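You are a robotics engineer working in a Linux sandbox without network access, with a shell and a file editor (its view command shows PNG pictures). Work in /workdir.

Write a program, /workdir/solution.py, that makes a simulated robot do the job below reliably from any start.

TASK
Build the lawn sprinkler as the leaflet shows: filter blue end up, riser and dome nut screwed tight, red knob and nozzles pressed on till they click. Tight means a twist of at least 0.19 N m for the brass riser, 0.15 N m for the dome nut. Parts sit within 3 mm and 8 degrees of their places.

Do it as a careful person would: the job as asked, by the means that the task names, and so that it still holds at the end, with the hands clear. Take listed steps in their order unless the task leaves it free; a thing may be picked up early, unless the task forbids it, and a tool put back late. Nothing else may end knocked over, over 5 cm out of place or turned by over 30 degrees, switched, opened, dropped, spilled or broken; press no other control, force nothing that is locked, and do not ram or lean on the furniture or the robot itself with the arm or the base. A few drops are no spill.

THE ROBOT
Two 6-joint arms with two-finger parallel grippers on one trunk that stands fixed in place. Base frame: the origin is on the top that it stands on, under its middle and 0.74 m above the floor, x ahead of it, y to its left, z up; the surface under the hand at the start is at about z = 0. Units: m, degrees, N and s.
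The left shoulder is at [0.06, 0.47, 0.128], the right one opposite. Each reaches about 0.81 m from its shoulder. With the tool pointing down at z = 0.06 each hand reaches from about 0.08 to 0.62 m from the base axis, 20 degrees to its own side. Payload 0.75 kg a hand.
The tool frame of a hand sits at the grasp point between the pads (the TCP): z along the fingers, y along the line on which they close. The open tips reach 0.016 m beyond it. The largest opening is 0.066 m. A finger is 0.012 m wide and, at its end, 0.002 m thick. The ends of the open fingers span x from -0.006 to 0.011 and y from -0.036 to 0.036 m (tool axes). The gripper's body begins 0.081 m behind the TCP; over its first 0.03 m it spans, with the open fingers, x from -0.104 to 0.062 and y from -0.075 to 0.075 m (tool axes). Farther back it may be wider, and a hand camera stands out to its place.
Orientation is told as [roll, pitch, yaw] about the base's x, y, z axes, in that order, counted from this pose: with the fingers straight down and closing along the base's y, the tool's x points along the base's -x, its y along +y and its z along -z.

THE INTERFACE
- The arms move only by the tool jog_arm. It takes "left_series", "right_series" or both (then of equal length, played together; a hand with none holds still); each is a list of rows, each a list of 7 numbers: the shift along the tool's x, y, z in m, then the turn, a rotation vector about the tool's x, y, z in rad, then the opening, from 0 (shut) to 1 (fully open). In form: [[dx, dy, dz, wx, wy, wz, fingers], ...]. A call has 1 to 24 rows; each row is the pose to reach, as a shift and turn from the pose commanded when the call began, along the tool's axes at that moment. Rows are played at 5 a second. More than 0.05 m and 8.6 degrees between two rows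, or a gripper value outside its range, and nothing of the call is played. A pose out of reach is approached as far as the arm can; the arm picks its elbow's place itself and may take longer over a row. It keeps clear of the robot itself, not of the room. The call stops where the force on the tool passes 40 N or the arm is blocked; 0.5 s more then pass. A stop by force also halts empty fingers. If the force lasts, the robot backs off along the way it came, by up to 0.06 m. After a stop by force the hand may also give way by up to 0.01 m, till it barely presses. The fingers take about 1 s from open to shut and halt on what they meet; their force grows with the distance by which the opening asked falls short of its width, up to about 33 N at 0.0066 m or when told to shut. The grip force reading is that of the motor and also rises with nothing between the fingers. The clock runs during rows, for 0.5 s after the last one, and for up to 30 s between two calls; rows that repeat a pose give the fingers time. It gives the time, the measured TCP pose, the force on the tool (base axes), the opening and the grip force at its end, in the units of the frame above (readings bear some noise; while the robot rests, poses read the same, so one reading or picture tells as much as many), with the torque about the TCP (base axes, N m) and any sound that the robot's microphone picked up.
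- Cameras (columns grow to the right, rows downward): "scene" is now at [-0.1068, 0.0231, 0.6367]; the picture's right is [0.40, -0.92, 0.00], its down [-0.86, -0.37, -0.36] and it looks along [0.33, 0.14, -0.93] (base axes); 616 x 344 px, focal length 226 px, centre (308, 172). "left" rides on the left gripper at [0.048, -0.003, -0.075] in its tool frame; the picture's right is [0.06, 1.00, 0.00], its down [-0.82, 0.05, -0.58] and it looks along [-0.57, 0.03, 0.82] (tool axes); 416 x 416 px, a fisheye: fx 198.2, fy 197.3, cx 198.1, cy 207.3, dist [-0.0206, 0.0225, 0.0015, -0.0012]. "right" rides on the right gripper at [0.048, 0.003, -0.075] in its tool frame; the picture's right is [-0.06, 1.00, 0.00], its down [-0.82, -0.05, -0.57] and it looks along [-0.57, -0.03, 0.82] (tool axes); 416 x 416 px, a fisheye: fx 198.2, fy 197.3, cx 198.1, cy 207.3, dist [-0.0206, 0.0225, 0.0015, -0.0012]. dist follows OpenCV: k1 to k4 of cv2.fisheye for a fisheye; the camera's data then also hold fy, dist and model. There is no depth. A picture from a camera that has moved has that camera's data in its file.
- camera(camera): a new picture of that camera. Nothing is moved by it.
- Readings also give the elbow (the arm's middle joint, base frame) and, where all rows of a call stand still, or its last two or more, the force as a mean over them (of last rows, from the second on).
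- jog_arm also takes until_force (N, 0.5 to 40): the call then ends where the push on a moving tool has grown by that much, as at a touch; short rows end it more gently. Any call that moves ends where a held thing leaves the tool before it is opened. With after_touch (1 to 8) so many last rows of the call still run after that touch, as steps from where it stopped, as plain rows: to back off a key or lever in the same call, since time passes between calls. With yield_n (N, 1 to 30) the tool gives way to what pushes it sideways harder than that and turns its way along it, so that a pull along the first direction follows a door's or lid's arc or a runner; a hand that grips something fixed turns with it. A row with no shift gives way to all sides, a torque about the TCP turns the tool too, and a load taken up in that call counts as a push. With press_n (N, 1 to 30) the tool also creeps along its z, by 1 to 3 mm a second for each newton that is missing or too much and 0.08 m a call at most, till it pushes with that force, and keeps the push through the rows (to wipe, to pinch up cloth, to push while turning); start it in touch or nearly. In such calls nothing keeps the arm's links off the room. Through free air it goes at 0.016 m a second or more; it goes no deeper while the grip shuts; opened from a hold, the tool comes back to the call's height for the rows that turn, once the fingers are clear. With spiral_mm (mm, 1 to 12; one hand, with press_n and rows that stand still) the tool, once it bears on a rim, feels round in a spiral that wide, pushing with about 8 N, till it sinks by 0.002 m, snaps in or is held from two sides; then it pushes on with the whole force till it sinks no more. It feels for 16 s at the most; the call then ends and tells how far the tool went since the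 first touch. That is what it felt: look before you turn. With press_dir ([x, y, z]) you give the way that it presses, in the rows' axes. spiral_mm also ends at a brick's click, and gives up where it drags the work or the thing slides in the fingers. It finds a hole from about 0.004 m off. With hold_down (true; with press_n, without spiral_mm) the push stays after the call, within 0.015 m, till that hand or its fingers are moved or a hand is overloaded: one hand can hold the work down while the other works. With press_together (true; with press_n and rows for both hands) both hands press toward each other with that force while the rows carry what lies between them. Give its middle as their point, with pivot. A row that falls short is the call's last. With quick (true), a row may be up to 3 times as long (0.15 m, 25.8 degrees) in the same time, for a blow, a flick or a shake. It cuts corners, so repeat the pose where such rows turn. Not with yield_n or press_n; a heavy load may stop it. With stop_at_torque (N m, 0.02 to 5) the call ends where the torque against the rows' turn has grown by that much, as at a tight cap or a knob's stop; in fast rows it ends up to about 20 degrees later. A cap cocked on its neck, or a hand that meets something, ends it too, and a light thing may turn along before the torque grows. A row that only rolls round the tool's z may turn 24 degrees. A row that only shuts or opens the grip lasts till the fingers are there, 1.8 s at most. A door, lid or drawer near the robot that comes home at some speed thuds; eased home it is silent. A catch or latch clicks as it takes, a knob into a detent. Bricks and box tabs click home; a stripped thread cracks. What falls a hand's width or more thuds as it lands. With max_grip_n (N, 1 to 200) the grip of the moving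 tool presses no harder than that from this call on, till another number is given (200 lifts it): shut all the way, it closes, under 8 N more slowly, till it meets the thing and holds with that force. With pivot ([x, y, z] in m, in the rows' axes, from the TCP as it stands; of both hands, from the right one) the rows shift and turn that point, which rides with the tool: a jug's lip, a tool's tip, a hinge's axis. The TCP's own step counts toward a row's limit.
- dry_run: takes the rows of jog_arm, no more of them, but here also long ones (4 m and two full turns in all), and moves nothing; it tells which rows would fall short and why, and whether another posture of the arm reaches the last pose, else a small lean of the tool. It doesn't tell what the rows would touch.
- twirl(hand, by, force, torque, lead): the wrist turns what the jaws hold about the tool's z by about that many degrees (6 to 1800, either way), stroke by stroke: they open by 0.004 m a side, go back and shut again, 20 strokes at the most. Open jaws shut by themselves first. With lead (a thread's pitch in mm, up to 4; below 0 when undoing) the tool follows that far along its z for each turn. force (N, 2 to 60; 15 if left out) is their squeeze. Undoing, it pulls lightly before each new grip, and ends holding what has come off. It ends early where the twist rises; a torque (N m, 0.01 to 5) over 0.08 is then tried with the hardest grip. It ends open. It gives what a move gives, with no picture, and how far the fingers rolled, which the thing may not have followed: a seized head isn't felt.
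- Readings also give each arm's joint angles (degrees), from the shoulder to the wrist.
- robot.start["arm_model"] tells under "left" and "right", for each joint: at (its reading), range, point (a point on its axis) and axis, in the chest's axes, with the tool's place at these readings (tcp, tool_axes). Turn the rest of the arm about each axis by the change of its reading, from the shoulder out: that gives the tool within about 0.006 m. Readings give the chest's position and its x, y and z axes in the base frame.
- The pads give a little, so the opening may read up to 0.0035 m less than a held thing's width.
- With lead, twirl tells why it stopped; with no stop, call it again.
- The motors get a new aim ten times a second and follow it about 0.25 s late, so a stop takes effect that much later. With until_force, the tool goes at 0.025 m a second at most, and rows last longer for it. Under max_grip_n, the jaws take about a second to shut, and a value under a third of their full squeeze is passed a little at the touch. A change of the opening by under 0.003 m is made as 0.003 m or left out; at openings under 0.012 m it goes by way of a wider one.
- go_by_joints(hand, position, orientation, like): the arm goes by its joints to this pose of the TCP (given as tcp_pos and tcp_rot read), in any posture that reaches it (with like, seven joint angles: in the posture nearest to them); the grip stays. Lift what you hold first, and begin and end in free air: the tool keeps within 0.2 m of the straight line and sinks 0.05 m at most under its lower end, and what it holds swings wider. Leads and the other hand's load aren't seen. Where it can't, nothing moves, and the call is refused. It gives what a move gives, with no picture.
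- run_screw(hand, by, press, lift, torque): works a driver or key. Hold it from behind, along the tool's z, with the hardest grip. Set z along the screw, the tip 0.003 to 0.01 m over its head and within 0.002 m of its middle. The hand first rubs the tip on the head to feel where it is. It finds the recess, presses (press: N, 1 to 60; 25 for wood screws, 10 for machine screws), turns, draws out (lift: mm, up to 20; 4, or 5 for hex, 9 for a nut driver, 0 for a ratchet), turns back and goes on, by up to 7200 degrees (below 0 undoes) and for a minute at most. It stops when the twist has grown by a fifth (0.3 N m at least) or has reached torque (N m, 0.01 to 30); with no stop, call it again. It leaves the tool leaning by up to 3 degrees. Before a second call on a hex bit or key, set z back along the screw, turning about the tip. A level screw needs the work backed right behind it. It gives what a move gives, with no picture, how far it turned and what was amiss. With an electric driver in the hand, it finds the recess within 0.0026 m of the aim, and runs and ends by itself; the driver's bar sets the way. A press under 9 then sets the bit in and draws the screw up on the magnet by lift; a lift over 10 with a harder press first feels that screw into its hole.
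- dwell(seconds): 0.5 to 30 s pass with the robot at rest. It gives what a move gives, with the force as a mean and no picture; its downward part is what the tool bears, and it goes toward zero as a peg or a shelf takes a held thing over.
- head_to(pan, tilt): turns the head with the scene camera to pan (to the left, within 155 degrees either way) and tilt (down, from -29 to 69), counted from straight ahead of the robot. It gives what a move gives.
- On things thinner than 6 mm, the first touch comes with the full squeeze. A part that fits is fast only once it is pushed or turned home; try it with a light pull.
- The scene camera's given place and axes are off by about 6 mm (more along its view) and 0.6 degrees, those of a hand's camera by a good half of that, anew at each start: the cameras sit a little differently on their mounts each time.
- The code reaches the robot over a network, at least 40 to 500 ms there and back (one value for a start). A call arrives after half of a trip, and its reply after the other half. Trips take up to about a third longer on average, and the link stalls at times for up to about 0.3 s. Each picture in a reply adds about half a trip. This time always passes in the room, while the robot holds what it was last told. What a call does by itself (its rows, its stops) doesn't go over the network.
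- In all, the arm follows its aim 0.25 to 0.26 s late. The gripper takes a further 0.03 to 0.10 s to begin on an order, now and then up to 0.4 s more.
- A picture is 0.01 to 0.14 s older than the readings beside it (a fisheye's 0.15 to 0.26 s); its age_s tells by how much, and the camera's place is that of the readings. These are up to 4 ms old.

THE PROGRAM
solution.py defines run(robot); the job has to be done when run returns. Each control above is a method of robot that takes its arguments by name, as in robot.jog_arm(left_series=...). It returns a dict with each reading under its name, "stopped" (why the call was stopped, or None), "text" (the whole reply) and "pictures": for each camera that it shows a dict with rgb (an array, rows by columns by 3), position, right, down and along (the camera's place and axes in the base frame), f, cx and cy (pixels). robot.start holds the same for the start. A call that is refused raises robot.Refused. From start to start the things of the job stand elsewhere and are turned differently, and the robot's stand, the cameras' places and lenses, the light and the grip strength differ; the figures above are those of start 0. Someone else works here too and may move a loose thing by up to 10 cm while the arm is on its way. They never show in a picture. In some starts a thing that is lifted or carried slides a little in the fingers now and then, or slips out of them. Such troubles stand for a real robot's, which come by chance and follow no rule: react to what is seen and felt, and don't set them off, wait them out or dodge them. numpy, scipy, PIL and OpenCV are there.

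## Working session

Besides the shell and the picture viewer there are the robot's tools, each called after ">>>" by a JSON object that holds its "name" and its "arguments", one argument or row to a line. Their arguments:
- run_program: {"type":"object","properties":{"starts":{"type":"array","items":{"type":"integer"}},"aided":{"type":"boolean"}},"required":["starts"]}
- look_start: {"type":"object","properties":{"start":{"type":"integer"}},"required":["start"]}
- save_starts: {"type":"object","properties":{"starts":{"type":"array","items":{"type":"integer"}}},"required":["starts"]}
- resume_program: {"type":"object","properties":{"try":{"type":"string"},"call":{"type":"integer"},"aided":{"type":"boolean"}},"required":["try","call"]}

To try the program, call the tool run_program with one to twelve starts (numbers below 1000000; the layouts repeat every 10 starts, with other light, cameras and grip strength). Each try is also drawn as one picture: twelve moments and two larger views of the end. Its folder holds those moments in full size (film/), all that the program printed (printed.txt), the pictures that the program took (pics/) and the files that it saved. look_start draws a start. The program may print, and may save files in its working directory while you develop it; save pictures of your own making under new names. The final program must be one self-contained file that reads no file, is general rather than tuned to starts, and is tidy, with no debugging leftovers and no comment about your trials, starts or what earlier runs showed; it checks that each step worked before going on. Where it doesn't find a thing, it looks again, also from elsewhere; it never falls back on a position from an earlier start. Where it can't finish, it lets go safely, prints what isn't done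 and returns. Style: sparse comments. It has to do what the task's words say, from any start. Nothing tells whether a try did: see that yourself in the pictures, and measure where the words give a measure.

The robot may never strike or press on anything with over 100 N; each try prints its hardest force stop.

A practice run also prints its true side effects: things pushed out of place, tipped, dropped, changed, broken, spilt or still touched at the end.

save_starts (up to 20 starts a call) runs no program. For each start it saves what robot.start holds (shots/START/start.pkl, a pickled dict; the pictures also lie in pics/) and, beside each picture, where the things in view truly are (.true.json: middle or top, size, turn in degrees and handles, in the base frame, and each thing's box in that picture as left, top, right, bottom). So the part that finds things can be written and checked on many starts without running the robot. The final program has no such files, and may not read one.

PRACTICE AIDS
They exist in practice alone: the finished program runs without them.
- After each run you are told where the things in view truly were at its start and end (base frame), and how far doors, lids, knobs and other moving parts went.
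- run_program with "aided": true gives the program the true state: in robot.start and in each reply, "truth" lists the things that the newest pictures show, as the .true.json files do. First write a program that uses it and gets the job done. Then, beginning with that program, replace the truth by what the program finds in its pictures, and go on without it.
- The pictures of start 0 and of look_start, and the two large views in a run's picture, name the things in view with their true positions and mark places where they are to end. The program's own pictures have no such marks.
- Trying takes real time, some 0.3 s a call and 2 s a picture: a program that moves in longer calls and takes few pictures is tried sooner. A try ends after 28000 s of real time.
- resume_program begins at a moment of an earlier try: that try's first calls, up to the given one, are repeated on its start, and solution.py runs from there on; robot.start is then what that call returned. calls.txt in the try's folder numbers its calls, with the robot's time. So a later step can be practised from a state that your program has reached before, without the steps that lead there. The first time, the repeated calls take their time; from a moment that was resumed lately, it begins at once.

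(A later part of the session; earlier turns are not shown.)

```bash
cd /workdir; head -44 runs/005_start16/printed.txt; python3 -c "
import pickle
L=pickle.load(open('runs/005_start16/log.pkl','rb'))
for n,kw,r in L[-4:]:
    print(n, {k:v for k,v in r.items() if k not in ('text','pictures')})
"
```

```text
arrive cmd [0. 0. 0.] read [ 2.6  6.1 -0.6] rot [ 0.4 -0.6  0.7] [67.9, 4.3, 0.0, 112.2, -0.8, 63.8, 8.9] [-1.1, 1.3, 0.9] 2.7
dwell cmd [0. 0. 0.] read [ 2.8  5.5 -1.4] rot [ 0.4 -0.7  0.6] [67.9, 4.4, 0.0, 112.2, -0.8, 63.6, 8.9] [-1.3, 1.4, 0.3] 5.5
dwell cmd [0. 0. 0.] read [ 2.8  5.1 -1.5] rot [ 0.4 -0.7  0.5] [68.0, 4.4, 0.0, 112.1, -0.9, 63.6, 8.8] [0.2, 1.6, 0.7] 11.2
step cmd [1. 0. 0.] read [ 2.7  5.  -1.9] rot [ 0.5 -0.6  0.5] [68.0, 4.5, 0.0, 112.1, -0.9, 63.6, 8.8] [-2.1, 2.5, -0.8] 12.2
step cmd [2. 0. 0.] read [ 3.  5. -2.] rot [ 0.5 -0.6  0.3] [68.0, 4.6, 0.0, 112.1, -0.9, 63.6, 8.6] [-0.4, 2.7, 0.6] 13.2
step cmd [3. 0. 0.] read [ 3.   4.5 -2.3] rot [ 0.6 -0.6  0.2] [68.0, 4.8, 0.0, 111.9, -0.9, 63.7, 8.5] [-2.1, 2.9, 0.5] 14.2
step cmd [4. 0. 0.] read [ 3.1  4.3 -2.2] rot [ 0.6 -0.6  0.2] [68.0, 4.8, 0.0, 111.8, -0.9, 63.7, 8.5] [-1.9, 2.6, -1.0] 15.2
step cmd [6. 0. 0.] read [ 3.9  4.  -2.6] rot [ 0.6 -0.6 -0. ] [67.8, 4.9, 0.0, 111.7, -0.9, 63.8, 8.2] [-2.2, 3.0, 0.4] 16.3
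step cmd [8. 0. 0.] read [ 6.2  3.4 -2.6] rot [ 0.7 -0.5 -0. ] [67.6, 5.2, 0.0, 111.4, -0.9, 63.9, 7.9] [-1.9, 3.4, -0.3] 17.3
step cmd [10.  0.  0.] read [ 8.4  3.6 -2. ] rot [ 0.7 -0.5 -0.1] [67.3, 5.2, 0.0, 111.3, -0.9, 64.0, 7.6] [-1.8, 3.8, -0.2] 18.3
step cmd [9. 0. 0.] read [ 8.6  3.5 -1.9] rot [ 0.7 -0.5 -0.1] [67.3, 5.2, 0.0, 111.2, -0.9, 64.0, 7.5] [-0.9, 3.0, -1.3] 19.3
step cmd [8. 0. 0.] read [ 8.7  3.5 -1.7] rot [ 0.7 -0.5 -0. ] [67.2, 5.2, 0.0, 111.2, -0.9, 64.0, 7.5] [-1.8, 2.2, -1.3] 20.3
step cmd [7. 0. 0.] read [ 8.7  3.4 -1.6] rot [ 0.7 -0.5 -0. ] [67.2, 5.3, 0.0, 111.2, -0.9, 64.0, 7.5] [-1.3, 2.6, -0.5] 21.3
step cmd [6. 0. 0.] read [ 8.8  3.3 -1.5] rot [ 0.7 -0.5 -0. ] [67.2, 5.3, 0.0, 111.1, -0.9, 64.0, 7.6] [0.1, 1.5, 0.3] 22.3
step cmd [4. 0. 0.] read [ 7.7  3.  -1.8] rot [ 0.6 -0.6  0.1] [67.4, 5.2, 0.0, 111.1, -0.9, 64.0, 7.9] [1.5, -1.1, -0.4] 23.3
step cmd [2. 0. 0.] read [ 6.1  2.5 -1.7] rot [ 0.6 -0.6  0.2] [67.7, 5.2, 0.0, 111.1, -0.9, 64.0, 8.2] [1.1, -0.4, 0.3] 24.3
step cmd [0. 0. 0.] read [ 4.6  1.8 -1.8] rot [ 0.6 -0.6  0.2] [67.9, 5.2, 0.0, 111.2, -0.9, 63.9, 8.4] [1.0, -2.2, 1.4] 25.3
step cmd [-2.  0.  0.] read [ 2.9  1.3 -2. ] rot [ 0.6 -0.6  0.1] [68.2, 5.2, 0.0, 111.2, -0.9, 63.9, 8.7] [0.8, -2.1, 1.1] 26.3
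step cmd [0. 0. 0.] read [ 2.7  1.6 -2.4] rot [ 0.6 -0.7  0.1] [68.2, 5.2, 0.0, 111.3, -0.9, 63.9, 8.7] [-0.1, -0.1, -0.7] 27.3
dwell cmd [0. 0. 0.] read [ 2.6  1.7 -2.4] rot [ 0.6 -0.7  0.1] [68.2, 5.2, 0.0, 111.3, -0.9, 63.9, 8.7] [-0.1, -1.5, 0.0] 30.1
step cmd [0. 1. 0.] read [ 2.6  1.7 -2.4] rot [ 0.6 -0.7  0.1] [68.2, 5.2, 0.0, 111.3, -0.9, 63.9, 8.7] [0.1, -0.4, 0.5] 31.1
step cmd [0. 2. 0.] read [ 2.6  1.8 -2.4] rot [ 0.7 -0.6  0.1] [68.2, 5.2, 0.0, 111.3, -0.9, 63.9, 8.7] [1.2, -2.2, 0.3] 32.1
step cmd [0. 3. 0.] read [ 2.1  3.3 -3.6] rot [ 0.9 -0.5  0.1] [68.2, 5.2, 0.0, 111.6, -0.9, 63.9, 8.7] [0.1, -3.6, 0.0] 33.1
step cmd [0. 4. 0.] read [ 1.8  4.1 -4.2] rot [ 1.  -0.5  0.1] [68.2, 5.1, 0.0, 111.8, -0.9, 63.8, 8.7] [1.7, -5.0, -0.9] 34.1
step cmd [0. 6. 0.] read [ 1.3  5.5 -3.9] rot [ 1.  -0.5  0.1] [68.2, 4.8, 0.0, 112.1, -0.9, 63.8, 8.7] [1.4, -4.6, 0.2] 35.1
step cmd [0. 8. 0.] read [ 0.5  7.7 -4.4] rot [ 1.  -0.5 -0. ] [68.2, 4.5, 0.0, 112.7, -0.9, 63.5, 8.6] [1.5, -3.4, -0.6] 36.1
step cmd [ 0. 10.  0.] read [ 0.1  9.  -4.7] rot [ 1.  -0.5 -0. ] [68.2, 4.3, 0.0, 113.1, -0.9, 63.4, 8.5] [0.6, -4.6, 0.0] 37.1
step cmd [0. 9. 0.] read [ 0.1  9.  -4.7] rot [ 0.9 -0.5 -0. ] [68.2, 4.2, 0.0, 113.1, -0.9, 63.3, 8.5] [0.4, -3.6, -0.5] 38.1
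step cmd [0. 8. 0.] read [ 0.1  9.1 -4.7] rot [ 0.9 -0.5 -0. ] [68.2, 4.2, 0.0, 113.1, -0.9, 63.3, 8.5] [0.5, -1.8, -0.1] 39.1
step cmd [0. 7. 0.] read [ 0.2  9.1 -4.7] rot [ 0.9 -0.5 -0. ] [68.2, 4.2, 0.0, 113.1, -0.9, 63.3, 8.5] [0.1, -0.1, -0.4] 40.1
step cmd [0. 6. 0.] read [ 0.1  9.5 -4.5] rot [ 1.  -0.5 -0. ] [68.1, 4.2, 0.0, 113.1, -0.9, 63.5, 8.5] [0.0, 2.1, -1.4] 41.1
step cmd [0. 4. 0.] read [ 0.6  8.7 -3.4] rot [ 0.9 -0.5 -0. ] [68.1, 4.2, 0.0, 112.9, -0.9, 63.6, 8.5] [-0.9, 2.7, -1.0] 42.1
step cmd [0. 2. 0.] read [ 1.3  6.4 -1.5] rot [ 0.6 -0.7 -0. ] [68.1, 4.3, 0.0, 112.4, -0.9, 63.8, 8.5] [-0.7, 3.1, -1.3] 43.1
step cmd [0. 0. 0.] read [ 1.4  4.8 -1.7] rot [ 0.7 -0.4  0.1] [68.2, 4.7, 0.0, 111.9, -0.7, 64.0, 8.5] [-1.0, 3.9, -0.7] 44.1
step cmd [ 0. -2.  0.] read [ 1.9  2.9 -2.2] rot [ 0.8 -0.4  0.1] [68.2, 5.1, 0.0, 111.5, -0.7, 64.1, 8.5] [-1.2, 4.7, -0.4] 45.0
step cmd [0. 0. 0.] read [ 2.   2.8 -2.1] rot [ 0.8 -0.4  0.1] [68.2, 5.1, 0.0, 111.4, -0.7, 64.1, 8.5] [-0.5, -0.4, -0.1] 46.0
dwell cmd [0. 0. 0.] read [ 1.9  2.7 -2.2] rot [ 0.8 -0.4  0.1] [68.2, 5.1, 0.0, 111.4, -0.7, 64.1, 8.5] [0.3, 0.3, 0.1] 48.8
step cmd [0. 0. 1.] read [ 1.9  2.7 -2.2] rot [ 0.8 -0.4  0.1] [68.2, 5.1, 0.0, 111.4, -0.7, 64.1, 8.5] [-0.6, 0.6, -0.4] 49.8
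step cmd [0. 0. 2.] read [ 1.7  3.3 -2.1] rot [ 0.9 -0.3  0.1] [68.2, 5.1, 0.0, 111.4, -0.7, 64.3, 8.5] [0.4, 0.3, -0.5] 50.8
step cmd [0. 0. 3.] read [ 1.7  3.9 -2.1] rot [ 1.1 -0.3  0.1] [68.2, 5.1, 0.0, 111.4, -0.7, 64.5, 8.5] [-0.2, 1.5, -1.4] 51.8
step cmd [0. 0. 4.] read [ 1.6  4.3 -1.9] rot [ 1.3 -0.2  0.1] [68.2, 5.1, 0.0, 111.4, -0.7, 64.7, 8.5] [-0.8, 0.6, -0.8] 52.8
step cmd [0. 0. 6.] read [ 1.3  4.8 -1.5] rot [ 1.4 -0.1  0.1] [68.2, 5.1, 0.0, 111.3, -0.7, 64.9, 8.5] [-0.8, -0.2, -1.7] 53.8
step cmd [0. 0. 8.] read [ 1.2  5.4 -0.6] rot [ 1.7 -0.1  0.1] [68.2, 5.1, 0.0, 111.2, -0.7, 65.3, 8.5] [-0.1, -0.2, -2.4] 54.8
step cmd [ 0.  0. 10.] read [0.9 5.1 0.4] rot [ 1.7 -0.   0.1] [68.2, 5.1, 0.0, 110.9, -0.7, 65.7, 8.5] [-0.3, 0.7, -3.3] 55.8
jog_arm {'stopped': None, 'time_s': 103.0, 'left_tcp_pos': [0.2096, 0.155, 0.091], 'left_tcp_rot': [-0.6, 27.4, 29.6], 'left_wrist_force': [1.2, -1.2, 1.4], 'left_moment': [0.01, -0.09, 0.04], 'left_finger_gap': 0.066, 'left_grasp_force': 0.0, 'left_joint angles': [49.5, 6.5, 0.0, 113.8, 29.4, 67.7, 65.9], 'left_elbow': [0.12, 0.3992, 0.4189], 'right_tcp_pos': [0.3948, -0.4697, 0.2021], 'right_tcp_rot': [0.1, 1.2, 0.3], 'right_wrist_force': [-0.3, 0.1, -0.3], 'right_moment': [-0.01, 0.0, 0.01], 'right_finger_gap': 0.066, 'right_grasp_force': 0.2, 'right_joint angles': [0.0, -3.5, 0.0, 99.2, 0.1, 85.7, -0.4], 'right_elbow': [0.101, -0.4701, 0.4309], "left joints allow a turn about the tool's z of": [240.0, -110.0], 'chest position': [0.0001, 0.0, 0.1281], 'chest axes': [[1.0, 0.0, 0.0], [0.0, 1.0, 0.0], [0.0, 0.0, 1.0]], 'head pan, tilt': [7.8, 65.2], 'truth': [{'name': 'sprinkler foot', 'centre': [0.191, 0.141, 0.023], 'size': [0.212, 0.17, 0.046], 'yaw': -138.0, 'tilt': 0, 'foot_top_z': [0.0, 0.046]}, {'name': 'water filter',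 'centre': [0.287, 0.236, 0.018], 'size': [0.013, 0.013, 0.036], 'yaw': 124.0, 'tilt': 0, 'foot_top_z': [0.0, 0.036]}, {'name': 'nylon bush', 'centre': [0.398, 0.469, 0.018], 'size': [0.024, 0.024, 0.008], 'yaw': -112.0, 'tilt': 0, 'foot_top_z': [0.014, 0.022]}, {'name': 'nylon bush', 'centre': [0.38, 0.423, 0.018], 'size': [0.024, 0.024, 0.008], 'yaw': -112.0, 'tilt': 0, 'foot_top_z': [0.014, 0.022]}, {'name': 'sprinkler rotor', 'centre': [0.028, -0.174, 0.016], 'size': [0.134, 0.118, 0.032], 'yaw': 146.0, 'tilt': 0, 'foot_top_z': [0.0, 0.032]}, {'name': 'brass riser', 'centre': [0.141, 0.334, 0.013], 'size': [0.032, 0.037, 0.113], 'yaw': -4.0, 'tilt': 96, 'foot_top_z': [-0.008, 0.035]}, {'name': 'spray nozzle', 'centre': [0.037, 0.165, 0.008], 'size': [0.016, 0.016, 0.021], 'yaw': -126.0, 'tilt': 90, 'foot_top_z': [0.0, 0.016]}, {'name': 'spray nozzle', 'centre': [-0.019, 0.211, 0.008], 'size': [0.016, 0.016, 0.021], 'yaw': 99.0, 'tilt': 90, 'foot_top_z': [0.0, 0.016]}, {'name': 'spray nozzle', 'centre': [0.093, -0.022, 0.008], 'size': [0.016, 0.016, 0.021], 'yaw': -139.0, 'tilt': 90, 'foot_top_z': [0.0, 0.016]}, {'name': 'dome nut', 'centre': [0.191, 0.42, 0.012], 'size': [0.028, 0.028, 0.023], 'yaw': -55.0, 'tilt': 0, 'foot_top_z': [0.0, 0.023]}, {'name': 'flow knob', 'centre': [0.442, 0.353, 0.008], 'size': [0.03, 0.03, 0.016], 'yaw': 166.0, 'tilt': 0, 'foot_top_z': [0.0, 0.016]}, {'name': 'parts board', 'centre': [0.379, 0.421, 0.01], 'size': [0.15, 0.044, 0.02], 'yaw': -112.0, 'tilt': 0, 'foot_top_z': [0.0, 0.02]}, {'name': 'leaflet', 'centre': [0.525, 0.07, 0.133], 'size': [0.42, 0.193, 0.265], 'yaw': -151.0, 'tilt': 0, 'foot_top_z': [0.0, 0.265]}]}
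note {}
dwell {'stopped': None, 'time_s': 104.3, 'left_tcp_pos': [0.209, 0.1547, 0.0911], 'left_tcp_rot': [-0.5, 27.8, 29.7], 'left_wrist_force': [-0.2, -0.6, 1.4], 'left_mean force': [-0.2, -0.48, 1.35], 'left_moment': [0.02, -0.07, 0.07], 'left_finger_gap': 0.066, 'left_grasp_force': 0.0, 'left_joint angles': [49.5, 6.5, 0.0, 113.9, 29.8, 67.7, 65.8], 'left_elbow': [0.1212, 0.399, 0.4191], 'right_tcp_pos': [0.3948, -0.4697, 0.2021], 'right_tcp_rot': [0.1, 1.2, 0.3], 'right_wrist_force': [-0.2, -0.4, 0.1], 'right_mean force': [-0.15, -0.02, -0.03], 'right_moment': [0.01, -0.05, -0.01], 'right_finger_gap': 0.066, 'right_grasp_force': 0.0, 'right_joint angles': [0.0, -3.5, 0.0, 99.2, 0.1, 85.7, -0.4], 'right_elbow': [0.101, -0.4701, 0.4309], 'chest position': [0.0001, 0.0, 0.1281], 'chest axes': [[1.0, 0.0, 0.0], [0.0, 1.0, 0.0], [0.0, 0.0, 1.0]], 'head pan, tilt': [7.8, 65.2], 'truth': [{'name': 'sprinkler foot', 'centre': [0.191, 0.141, 0.023], 'size': [0.212, 0.17, 0.046], 'yaw': -138.0, 'tilt': 0, 'foot_top_z': [0.0, 0.046]}, {'name': 'water filter', 'centre': [0.287, 0.236, 0.018], 'size': [0.013, 0.013, 0.036], 'yaw': 124.0, 'tilt': 0, 'foot_top_z': [0.0, 0.036]}, {'name': 'nylon bush', 'centre': [0.398, 0.469, 0.018], 'size': [0.024, 0.024, 0.008], 'yaw': -112.0, 'tilt': 0, 'foot_top_z': [0.014, 0.022]}, {'name': 'nylon bush', 'centre': [0.38, 0.423, 0.018], 'size': [0.024, 0.024, 0.008], 'yaw': -112.0, 'tilt': 0, 'foot_top_z': [0.014, 0.022]}, {'name': 'sprinkler rotor', 'centre': [0.028, -0.174, 0.016], 'size': [0.134, 0.118, 0.032], 'yaw': 146.0, 'tilt': 0, 'foot_top_z': [0.0, 0.032]}, {'name': 'brass riser', 'centre': [0.141, 0.334, 0.013], 'size': [0.032, 0.037, 0.113], 'yaw': -4.0, 'tilt': 96, 'foot_top_z': [-0.008, 0.035]}, {'name': 'spray nozzle', 'centre':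 [0.037, 0.165, 0.008], 'size': [0.016, 0.016, 0.021], 'yaw': -126.0, 'tilt': 90, 'foot_top_z': [0.0, 0.016]}, {'name': 'spray nozzle', 'centre': [-0.019, 0.211, 0.008], 'size': [0.016, 0.016, 0.021], 'yaw': 99.0, 'tilt': 90, 'foot_top_z': [0.0, 0.016]}, {'name': 'spray nozzle', 'centre': [0.093, -0.022, 0.008], 'size': [0.016, 0.016, 0.021], 'yaw': -139.0, 'tilt': 90, 'foot_top_z': [0.0, 0.016]}, {'name': 'dome nut', 'centre': [0.191, 0.42, 0.012], 'size': [0.028, 0.028, 0.023], 'yaw': -55.0, 'tilt': 0, 'foot_top_z': [0.0, 0.023]}, {'name': 'flow knob', 'centre': [0.442, 0.353, 0.008], 'size': [0.03, 0.03, 0.016], 'yaw': 166.0, 'tilt': 0, 'foot_top_z': [0.0, 0.016]}, {'name': 'parts board', 'centre': [0.379, 0.421, 0.01], 'size': [0.15, 0.044, 0.02], 'yaw': -112.0, 'tilt': 0, 'foot_top_z': [0.0, 0.02]}, {'name': 'leaflet', 'centre': [0.525, 0.07, 0.133], 'size': [0.42, 0.193, 0.265], 'yaw': -151.0, 'tilt': 0, 'foot_top_z': [0.0, 0.265]}]}
camera {'stopped': None, 'taken': '', 'truth': [{'name': 'sprinkler foot', 'centre': [0.191, 0.141, 0.023], 'size': [0.212, 0.17, 0.046], 'yaw': -138.0, 'tilt': 0, 'foot_top_z': [0.0, 0.046]}, {'name': 'water filter', 'centre': [0.287, 0.236, 0.018], 'size': [0.013, 0.013, 0.036], 'yaw': 124.0, 'tilt': 0, 'foot_top_z': [0.0, 0.036]}, {'name': 'nylon bush', 'centre': [0.398, 0.469, 0.018], 'size': [0.024, 0.024, 0.008], 'yaw': -112.0, 'tilt': 0, 'foot_top_z': [0.014, 0.022]}, {'name': 'nylon bush', 'centre': [0.38, 0.423, 0.018], 'size': [0.024, 0.024, 0.008], 'yaw': -112.0, 'tilt': 0, 'foot_top_z': [0.014, 0.022]}, {'name': 'sprinkler rotor', 'centre': [0.028, -0.174, 0.016], 'size': [0.134, 0.118, 0.032], 'yaw': 146.0, 'tilt': 0, 'foot_top_z': [0.0, 0.032]}, {'name': 'brass riser', 'centre': [0.141, 0.334, 0.013], 'size': [0.032, 0.037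, 0.113], 'yaw': -4.0, 'tilt': 96, 'foot_top_z': [-0.008, 0.035]}, {'name': 'spray nozzle', 'centre': [0.037, 0.165, 0.008], 'size': [0.016, 0.016, 0.021], 'yaw': -126.0, 'tilt': 90, 'foot_top_z': [0.0, 0.016]}, {'name': 'spray nozzle', 'centre': [-0.019, 0.211, 0.008], 'size': [0.016, 0.016, 0.021], 'yaw': 99.0, 'tilt': 90, 'foot_top_z': [0.0, 0.016]}, {'name': 'spray nozzle', 'centre': [0.093, -0.022, 0.008], 'size': [0.016, 0.016, 0.021], 'yaw': -139.0, 'tilt': 90, 'foot_top_z': [0.0, 0.016]}, {'name': 'dome nut', 'centre': [0.191, 0.42, 0.012], 'size': [0.028, 0.028, 0.023], 'yaw': -55.0, 'tilt': 0, 'foot_top_z': [0.0, 0.023]}, {'name': 'flow knob', 'centre': [0.442, 0.353, 0.008], 'size': [0.03, 0.03, 0.016], 'yaw': 166.0, 'tilt': 0, 'foot_top_z': [0.0, 0.016]}, {'name': 'parts board', 'centre': [0.379, 0.421, 0.01], 'size': [0.15, 0.044, 0.02], 'yaw': -112.0, 'tilt': 0, 'foot_top_z': [0.0, 0.02]}, {'name': 'leaflet', 'centre': [0.525, 0.07, 0.133], 'size': [0.42, 0.193, 0.265], 'yaw': -151.0, 'tilt': 0, 'foot_top_z': [0.0, 0.265]}]}
```

```bash
cd /workdir; ls runs/005_start16/pics | head -20; cat > dev/tools.py <<'EOF'
import numpy as np, cv2, pickle, glob, json
from scipy.spatial.transform import Rotation as Rot
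from scipy.optimize import least_squares
def load(run):
    return pickle.load(open(glob.glob(f'/workdir/runs/{run:03d}_*/log.pkl')[0], 'rb'))
def grid(ims, n, path='/tmp/a.png'):
    ims = list(ims)
    h = max(i.shape[0] for i in ims); w = max(i.shape[1] for i in ims)
    ims = [cv2.copyMakeBorder(i, 0, h - i.shape[0], 0, w - i.shape[1], cv2.BORDER_CONSTANT) for i in ims]
    while len(ims) % n: ims.append(ims[0] * 0)
    g = np.vstack([np.hstack(ims[i:i + n]) for i in range(0, len(ims), n)])
    cv2.imwrite(path, g[:, :, ::-1])
def up(im, k): return cv2.resize(np.ascontiguousarray(im), None, fx=k, fy=k, interpolation=cv2.INTER_CUBIC)
EOF
cat > /tmp/t.py <<'EOF'
import sys; sys.path.insert(0,'dev')
from tools import *
L=load(5)
P=[r['pictures']['left'] for n,kw,r in L if n=='camera']
grid([up(p['rgb'][::-1,::-1][130:400,70:370],2) for p in P],3)
print({k:v for k,v in P[0].items() if k!='rgb'})
EOF
python3 /tmp/t.py
```

```text
000_left.json
000_left.png
000_right.json
000_right.png
000_scene.json
000_scene.png
069_left.json
069_left.png
073_left.json
073_left.png
077_left.json
077_left.png
081_left.json
081_left.png
084_left.json
084_left.png
088_left.json
088_left.png
092_left.json
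092_left.png
{'position': array([0.2458, 0.1798, 0.1609]), 'right': array([ 0.552 , -0.8338, -0.0126]), 'down': array([-0.6852, -0.4622,  0.5629]), 'along': array([-0.4751, -0.3021, -0.8265]), 'f': 198.2, 'cx': 198.1, 'cy': 207.3, 'fy': 197.3, 'dist': array([-0.0206,  0.0225,  0.0015, -0.0012]), 'model': 'fisheye', 'age_s': 0.205}
```

View /tmp/a.png

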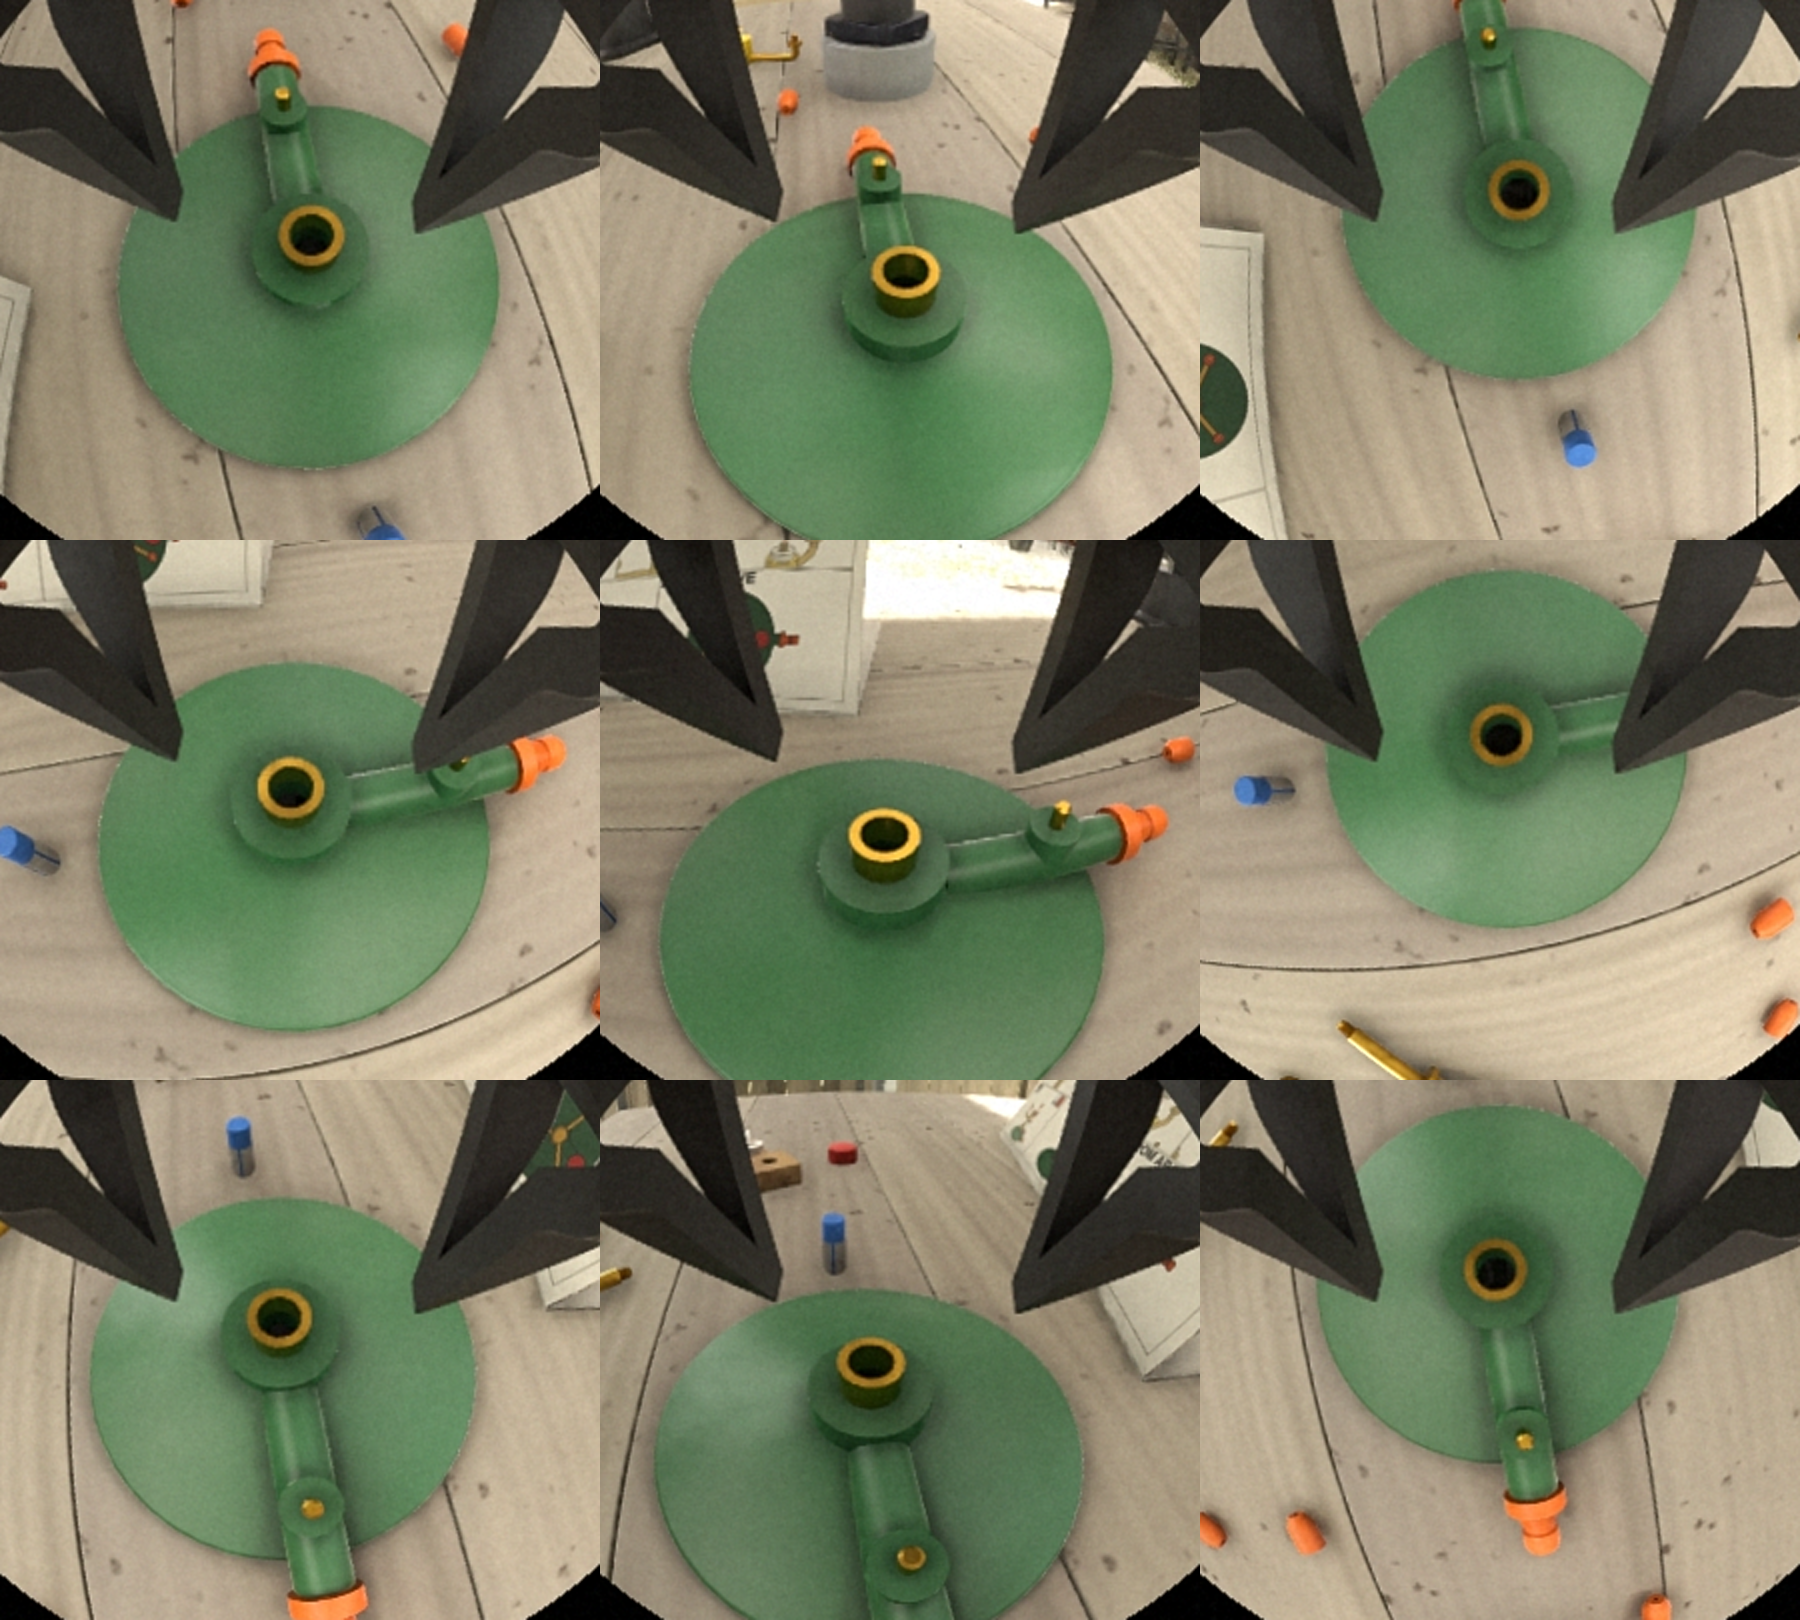

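>>> {"name": "save_starts", "arguments": {
  "starts": [20,21,22,23,24,25,26,27,28,29,30,31,32,33,34,35,36,37,38,39]
}}

```text
shots/20: start.pkl, pics/000_scene.true.json, pics/000_right.true.json, pics/000_left.true.json
start 21: the simulator could not run this start; take another
shots/22: start.pkl, pics/000_scene.true.json, pics/000_right.true.json, pics/000_left.true.json
start 23: the simulator could not run this start; take another
shots/24: start.pkl, pics/000_scene.true.json, pics/000_right.true.json, pics/000_left.true.json
shots/25: start.pkl, pics/000_scene.true.json, pics/000_right.true.json, pics/000_left.true.json
shots/26: start.pkl, pics/000_scene.true.json, pics/000_right.true.json, pics/000_left.true.json
shots/27: start.pkl, pics/000_scene.true.json, pics/000_right.true.json, pics/000_left.true.json
shots/28: start.pkl, pics/000_scene.true.json, pics/000_right.true.json, pics/000_left.true.json
shots/29: start.pkl, pics/000_scene.true.json, pics/000_right.true.json, pics/000_left.true.json
shots/30: start.pkl, pics/000_scene.true.json, pics/000_right.true.json, pics/000_left.true.json
shots/31: start.pkl, pics/000_scene.true.json, pics/000_right.true.json, pics/000_left.true.json
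shots/32: start.pkl, pics/000_scene.true.json, pics/000_right.true.json, pics/000_left.true.json
shots/33: start.pkl, pics/000_scene.true.json, pics/000_right.true.json, pics/000_left.true.json
shots/34: start.pkl, pics/000_scene.true.json, pics/000_right.true.json, pics/000_left.true.json
shots/35: start.pkl, pics/000_scene.true.json, pics/000_right.true.json, pics/000_left.true.json
shots/36: start.pkl, pics/000_scene.true.json, pics/000_right.true.json, pics/000_left.true.json
shots/37: start.pkl, pics/000_scene.true.json, pics/000_right.true.json, pics/000_left.true.json
shots/38: start.pkl, pics/000_scene.true.json, pics/000_right.true.json, pics/000_left.true.json
shots/39: start.pkl, pics/000_scene.true.json, pics/000_right.true.json, pics/000_left.true.json
```

```bash
cd /workdir; cat > /tmp/t.py <<'EOF'
import sys; sys.path.insert(0,'dev')
from tools import *
import os
ims=[]
for s in sorted(map(int,os.listdir('shots'))):
    if not os.path.exists(f'shots/{s}/start.pkl'): continue
    d=pickle.load(open(f'shots/{s}/start.pkl','rb'))
    im=np.ascontiguousarray(d['pictures']['left' if s%2 else 'right']['rgb'][0:230,50:370]); cv2.putText(im,str(s),(2,20),0,0.7,(255,255,0),2); ims.append(im)
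    print(s,[(d['pictures'][h]['f'],d['pictures'][h]['cx'],d['pictures'][h]['cy']) for h in ('left','right')], end='; ')
grid(ims,6)
EOF
python3 /tmp/t.py
```

```text
0 [(198.2, 198.1, 207.3), (198.2, 198.1, 207.3)]; 3 [(198.2, 198.1, 207.3), (198.2, 198.1, 207.3)]; 4 [(198.2, 198.1, 207.3), (198.2, 198.1, 207.3)]; 5 [(198.2, 198.1, 207.3), (198.2, 198.1, 207.3)]; 7 [(198.2, 198.1, 207.3), (198.2, 198.1, 207.3)]; 8 [(198.2, 198.1, 207.3), (198.2, 198.1, 207.3)]; 9 [(198.2, 198.1, 207.3), (198.2, 198.1, 207.3)]; 10 [(198.2, 198.1, 207.3), (198.2, 198.1, 207.3)]; 11 [(198.2, 198.1, 207.3), (198.2, 198.1, 207.3)]; 12 [(198.2, 198.1, 207.3), (198.2, 198.1, 207.3)]; 13 [(198.2, 198.1, 207.3), (198.2, 198.1, 207.3)]; 14 [(198.2, 198.1, 207.3), (198.2, 198.1, 207.3)]; 15 [(198.2, 198.1, 207.3), (198.2, 198.1, 207.3)]; 16 [(198.2, 198.1, 207.3), (198.2, 198.1, 207.3)]; 17 [(198.2, 198.1, 207.3), (198.2, 198.1, 207.3)]; 18 [(198.2, 198.1, 207.3), (198.2, 198.1, 207.3)]; 19 [(198.2, 198.1, 207.3), (198.2, 198.1, 207.3)]; 20 [(198.2, 198.1, 207.3), (198.2, 198.1, 207.3)]; 22 [(198.2, 198.1, 207.3), (198.2, 198.1, 207.3)]; 24 [(198.2, 198.1, 207.3), (198.2, 198.1, 207.3)]; 25 [(198.2, 198.1, 207.3), (198.2, 198.1, 207.3)]; 26 [(198.2, 198.1, 207.3), (198.2, 198.1, 207.3)]; 27 [(198.2, 198.1, 207.3), (198.2, 198.1, 207.3)]; 28 [(198.2, 198.1, 207.3), (198.2, 198.1, 207.3)]; 29 [(198.2, 198.1, 207.3), (198.2, 198.1, 207.3)]; 30 [(198.2, 198.1, 207.3), (198.2, 198.1, 207.3)]; 31 [(198.2, 198.1, 207.3), (198.2, 198.1, 207.3)]; 32 [(198.2, 198.1, 207.3), (198.2, 198.1, 207.3)]; 33 [(198.2, 198.1, 207.3), (198.2, 198.1, 207.3)]; 34 [(198.2, 198.1, 207.3), (198.2, 198.1, 207.3)]; 35 [(198.2, 198.1, 207.3), (198.2, 198.1, 207.3)]; 36 [(198.2, 198.1, 207.3), (198.2, 198.1, 207.3)]; 37 [(198.2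, 198.1, 207.3), (198.2, 198.1, 207.3)]; 38 [(198.2, 198.1, 207.3), (198.2, 198.1, 207.3)]; 39 [(198.2, 198.1, 207.3), (198.2, 198.1, 207.3)]; 
```

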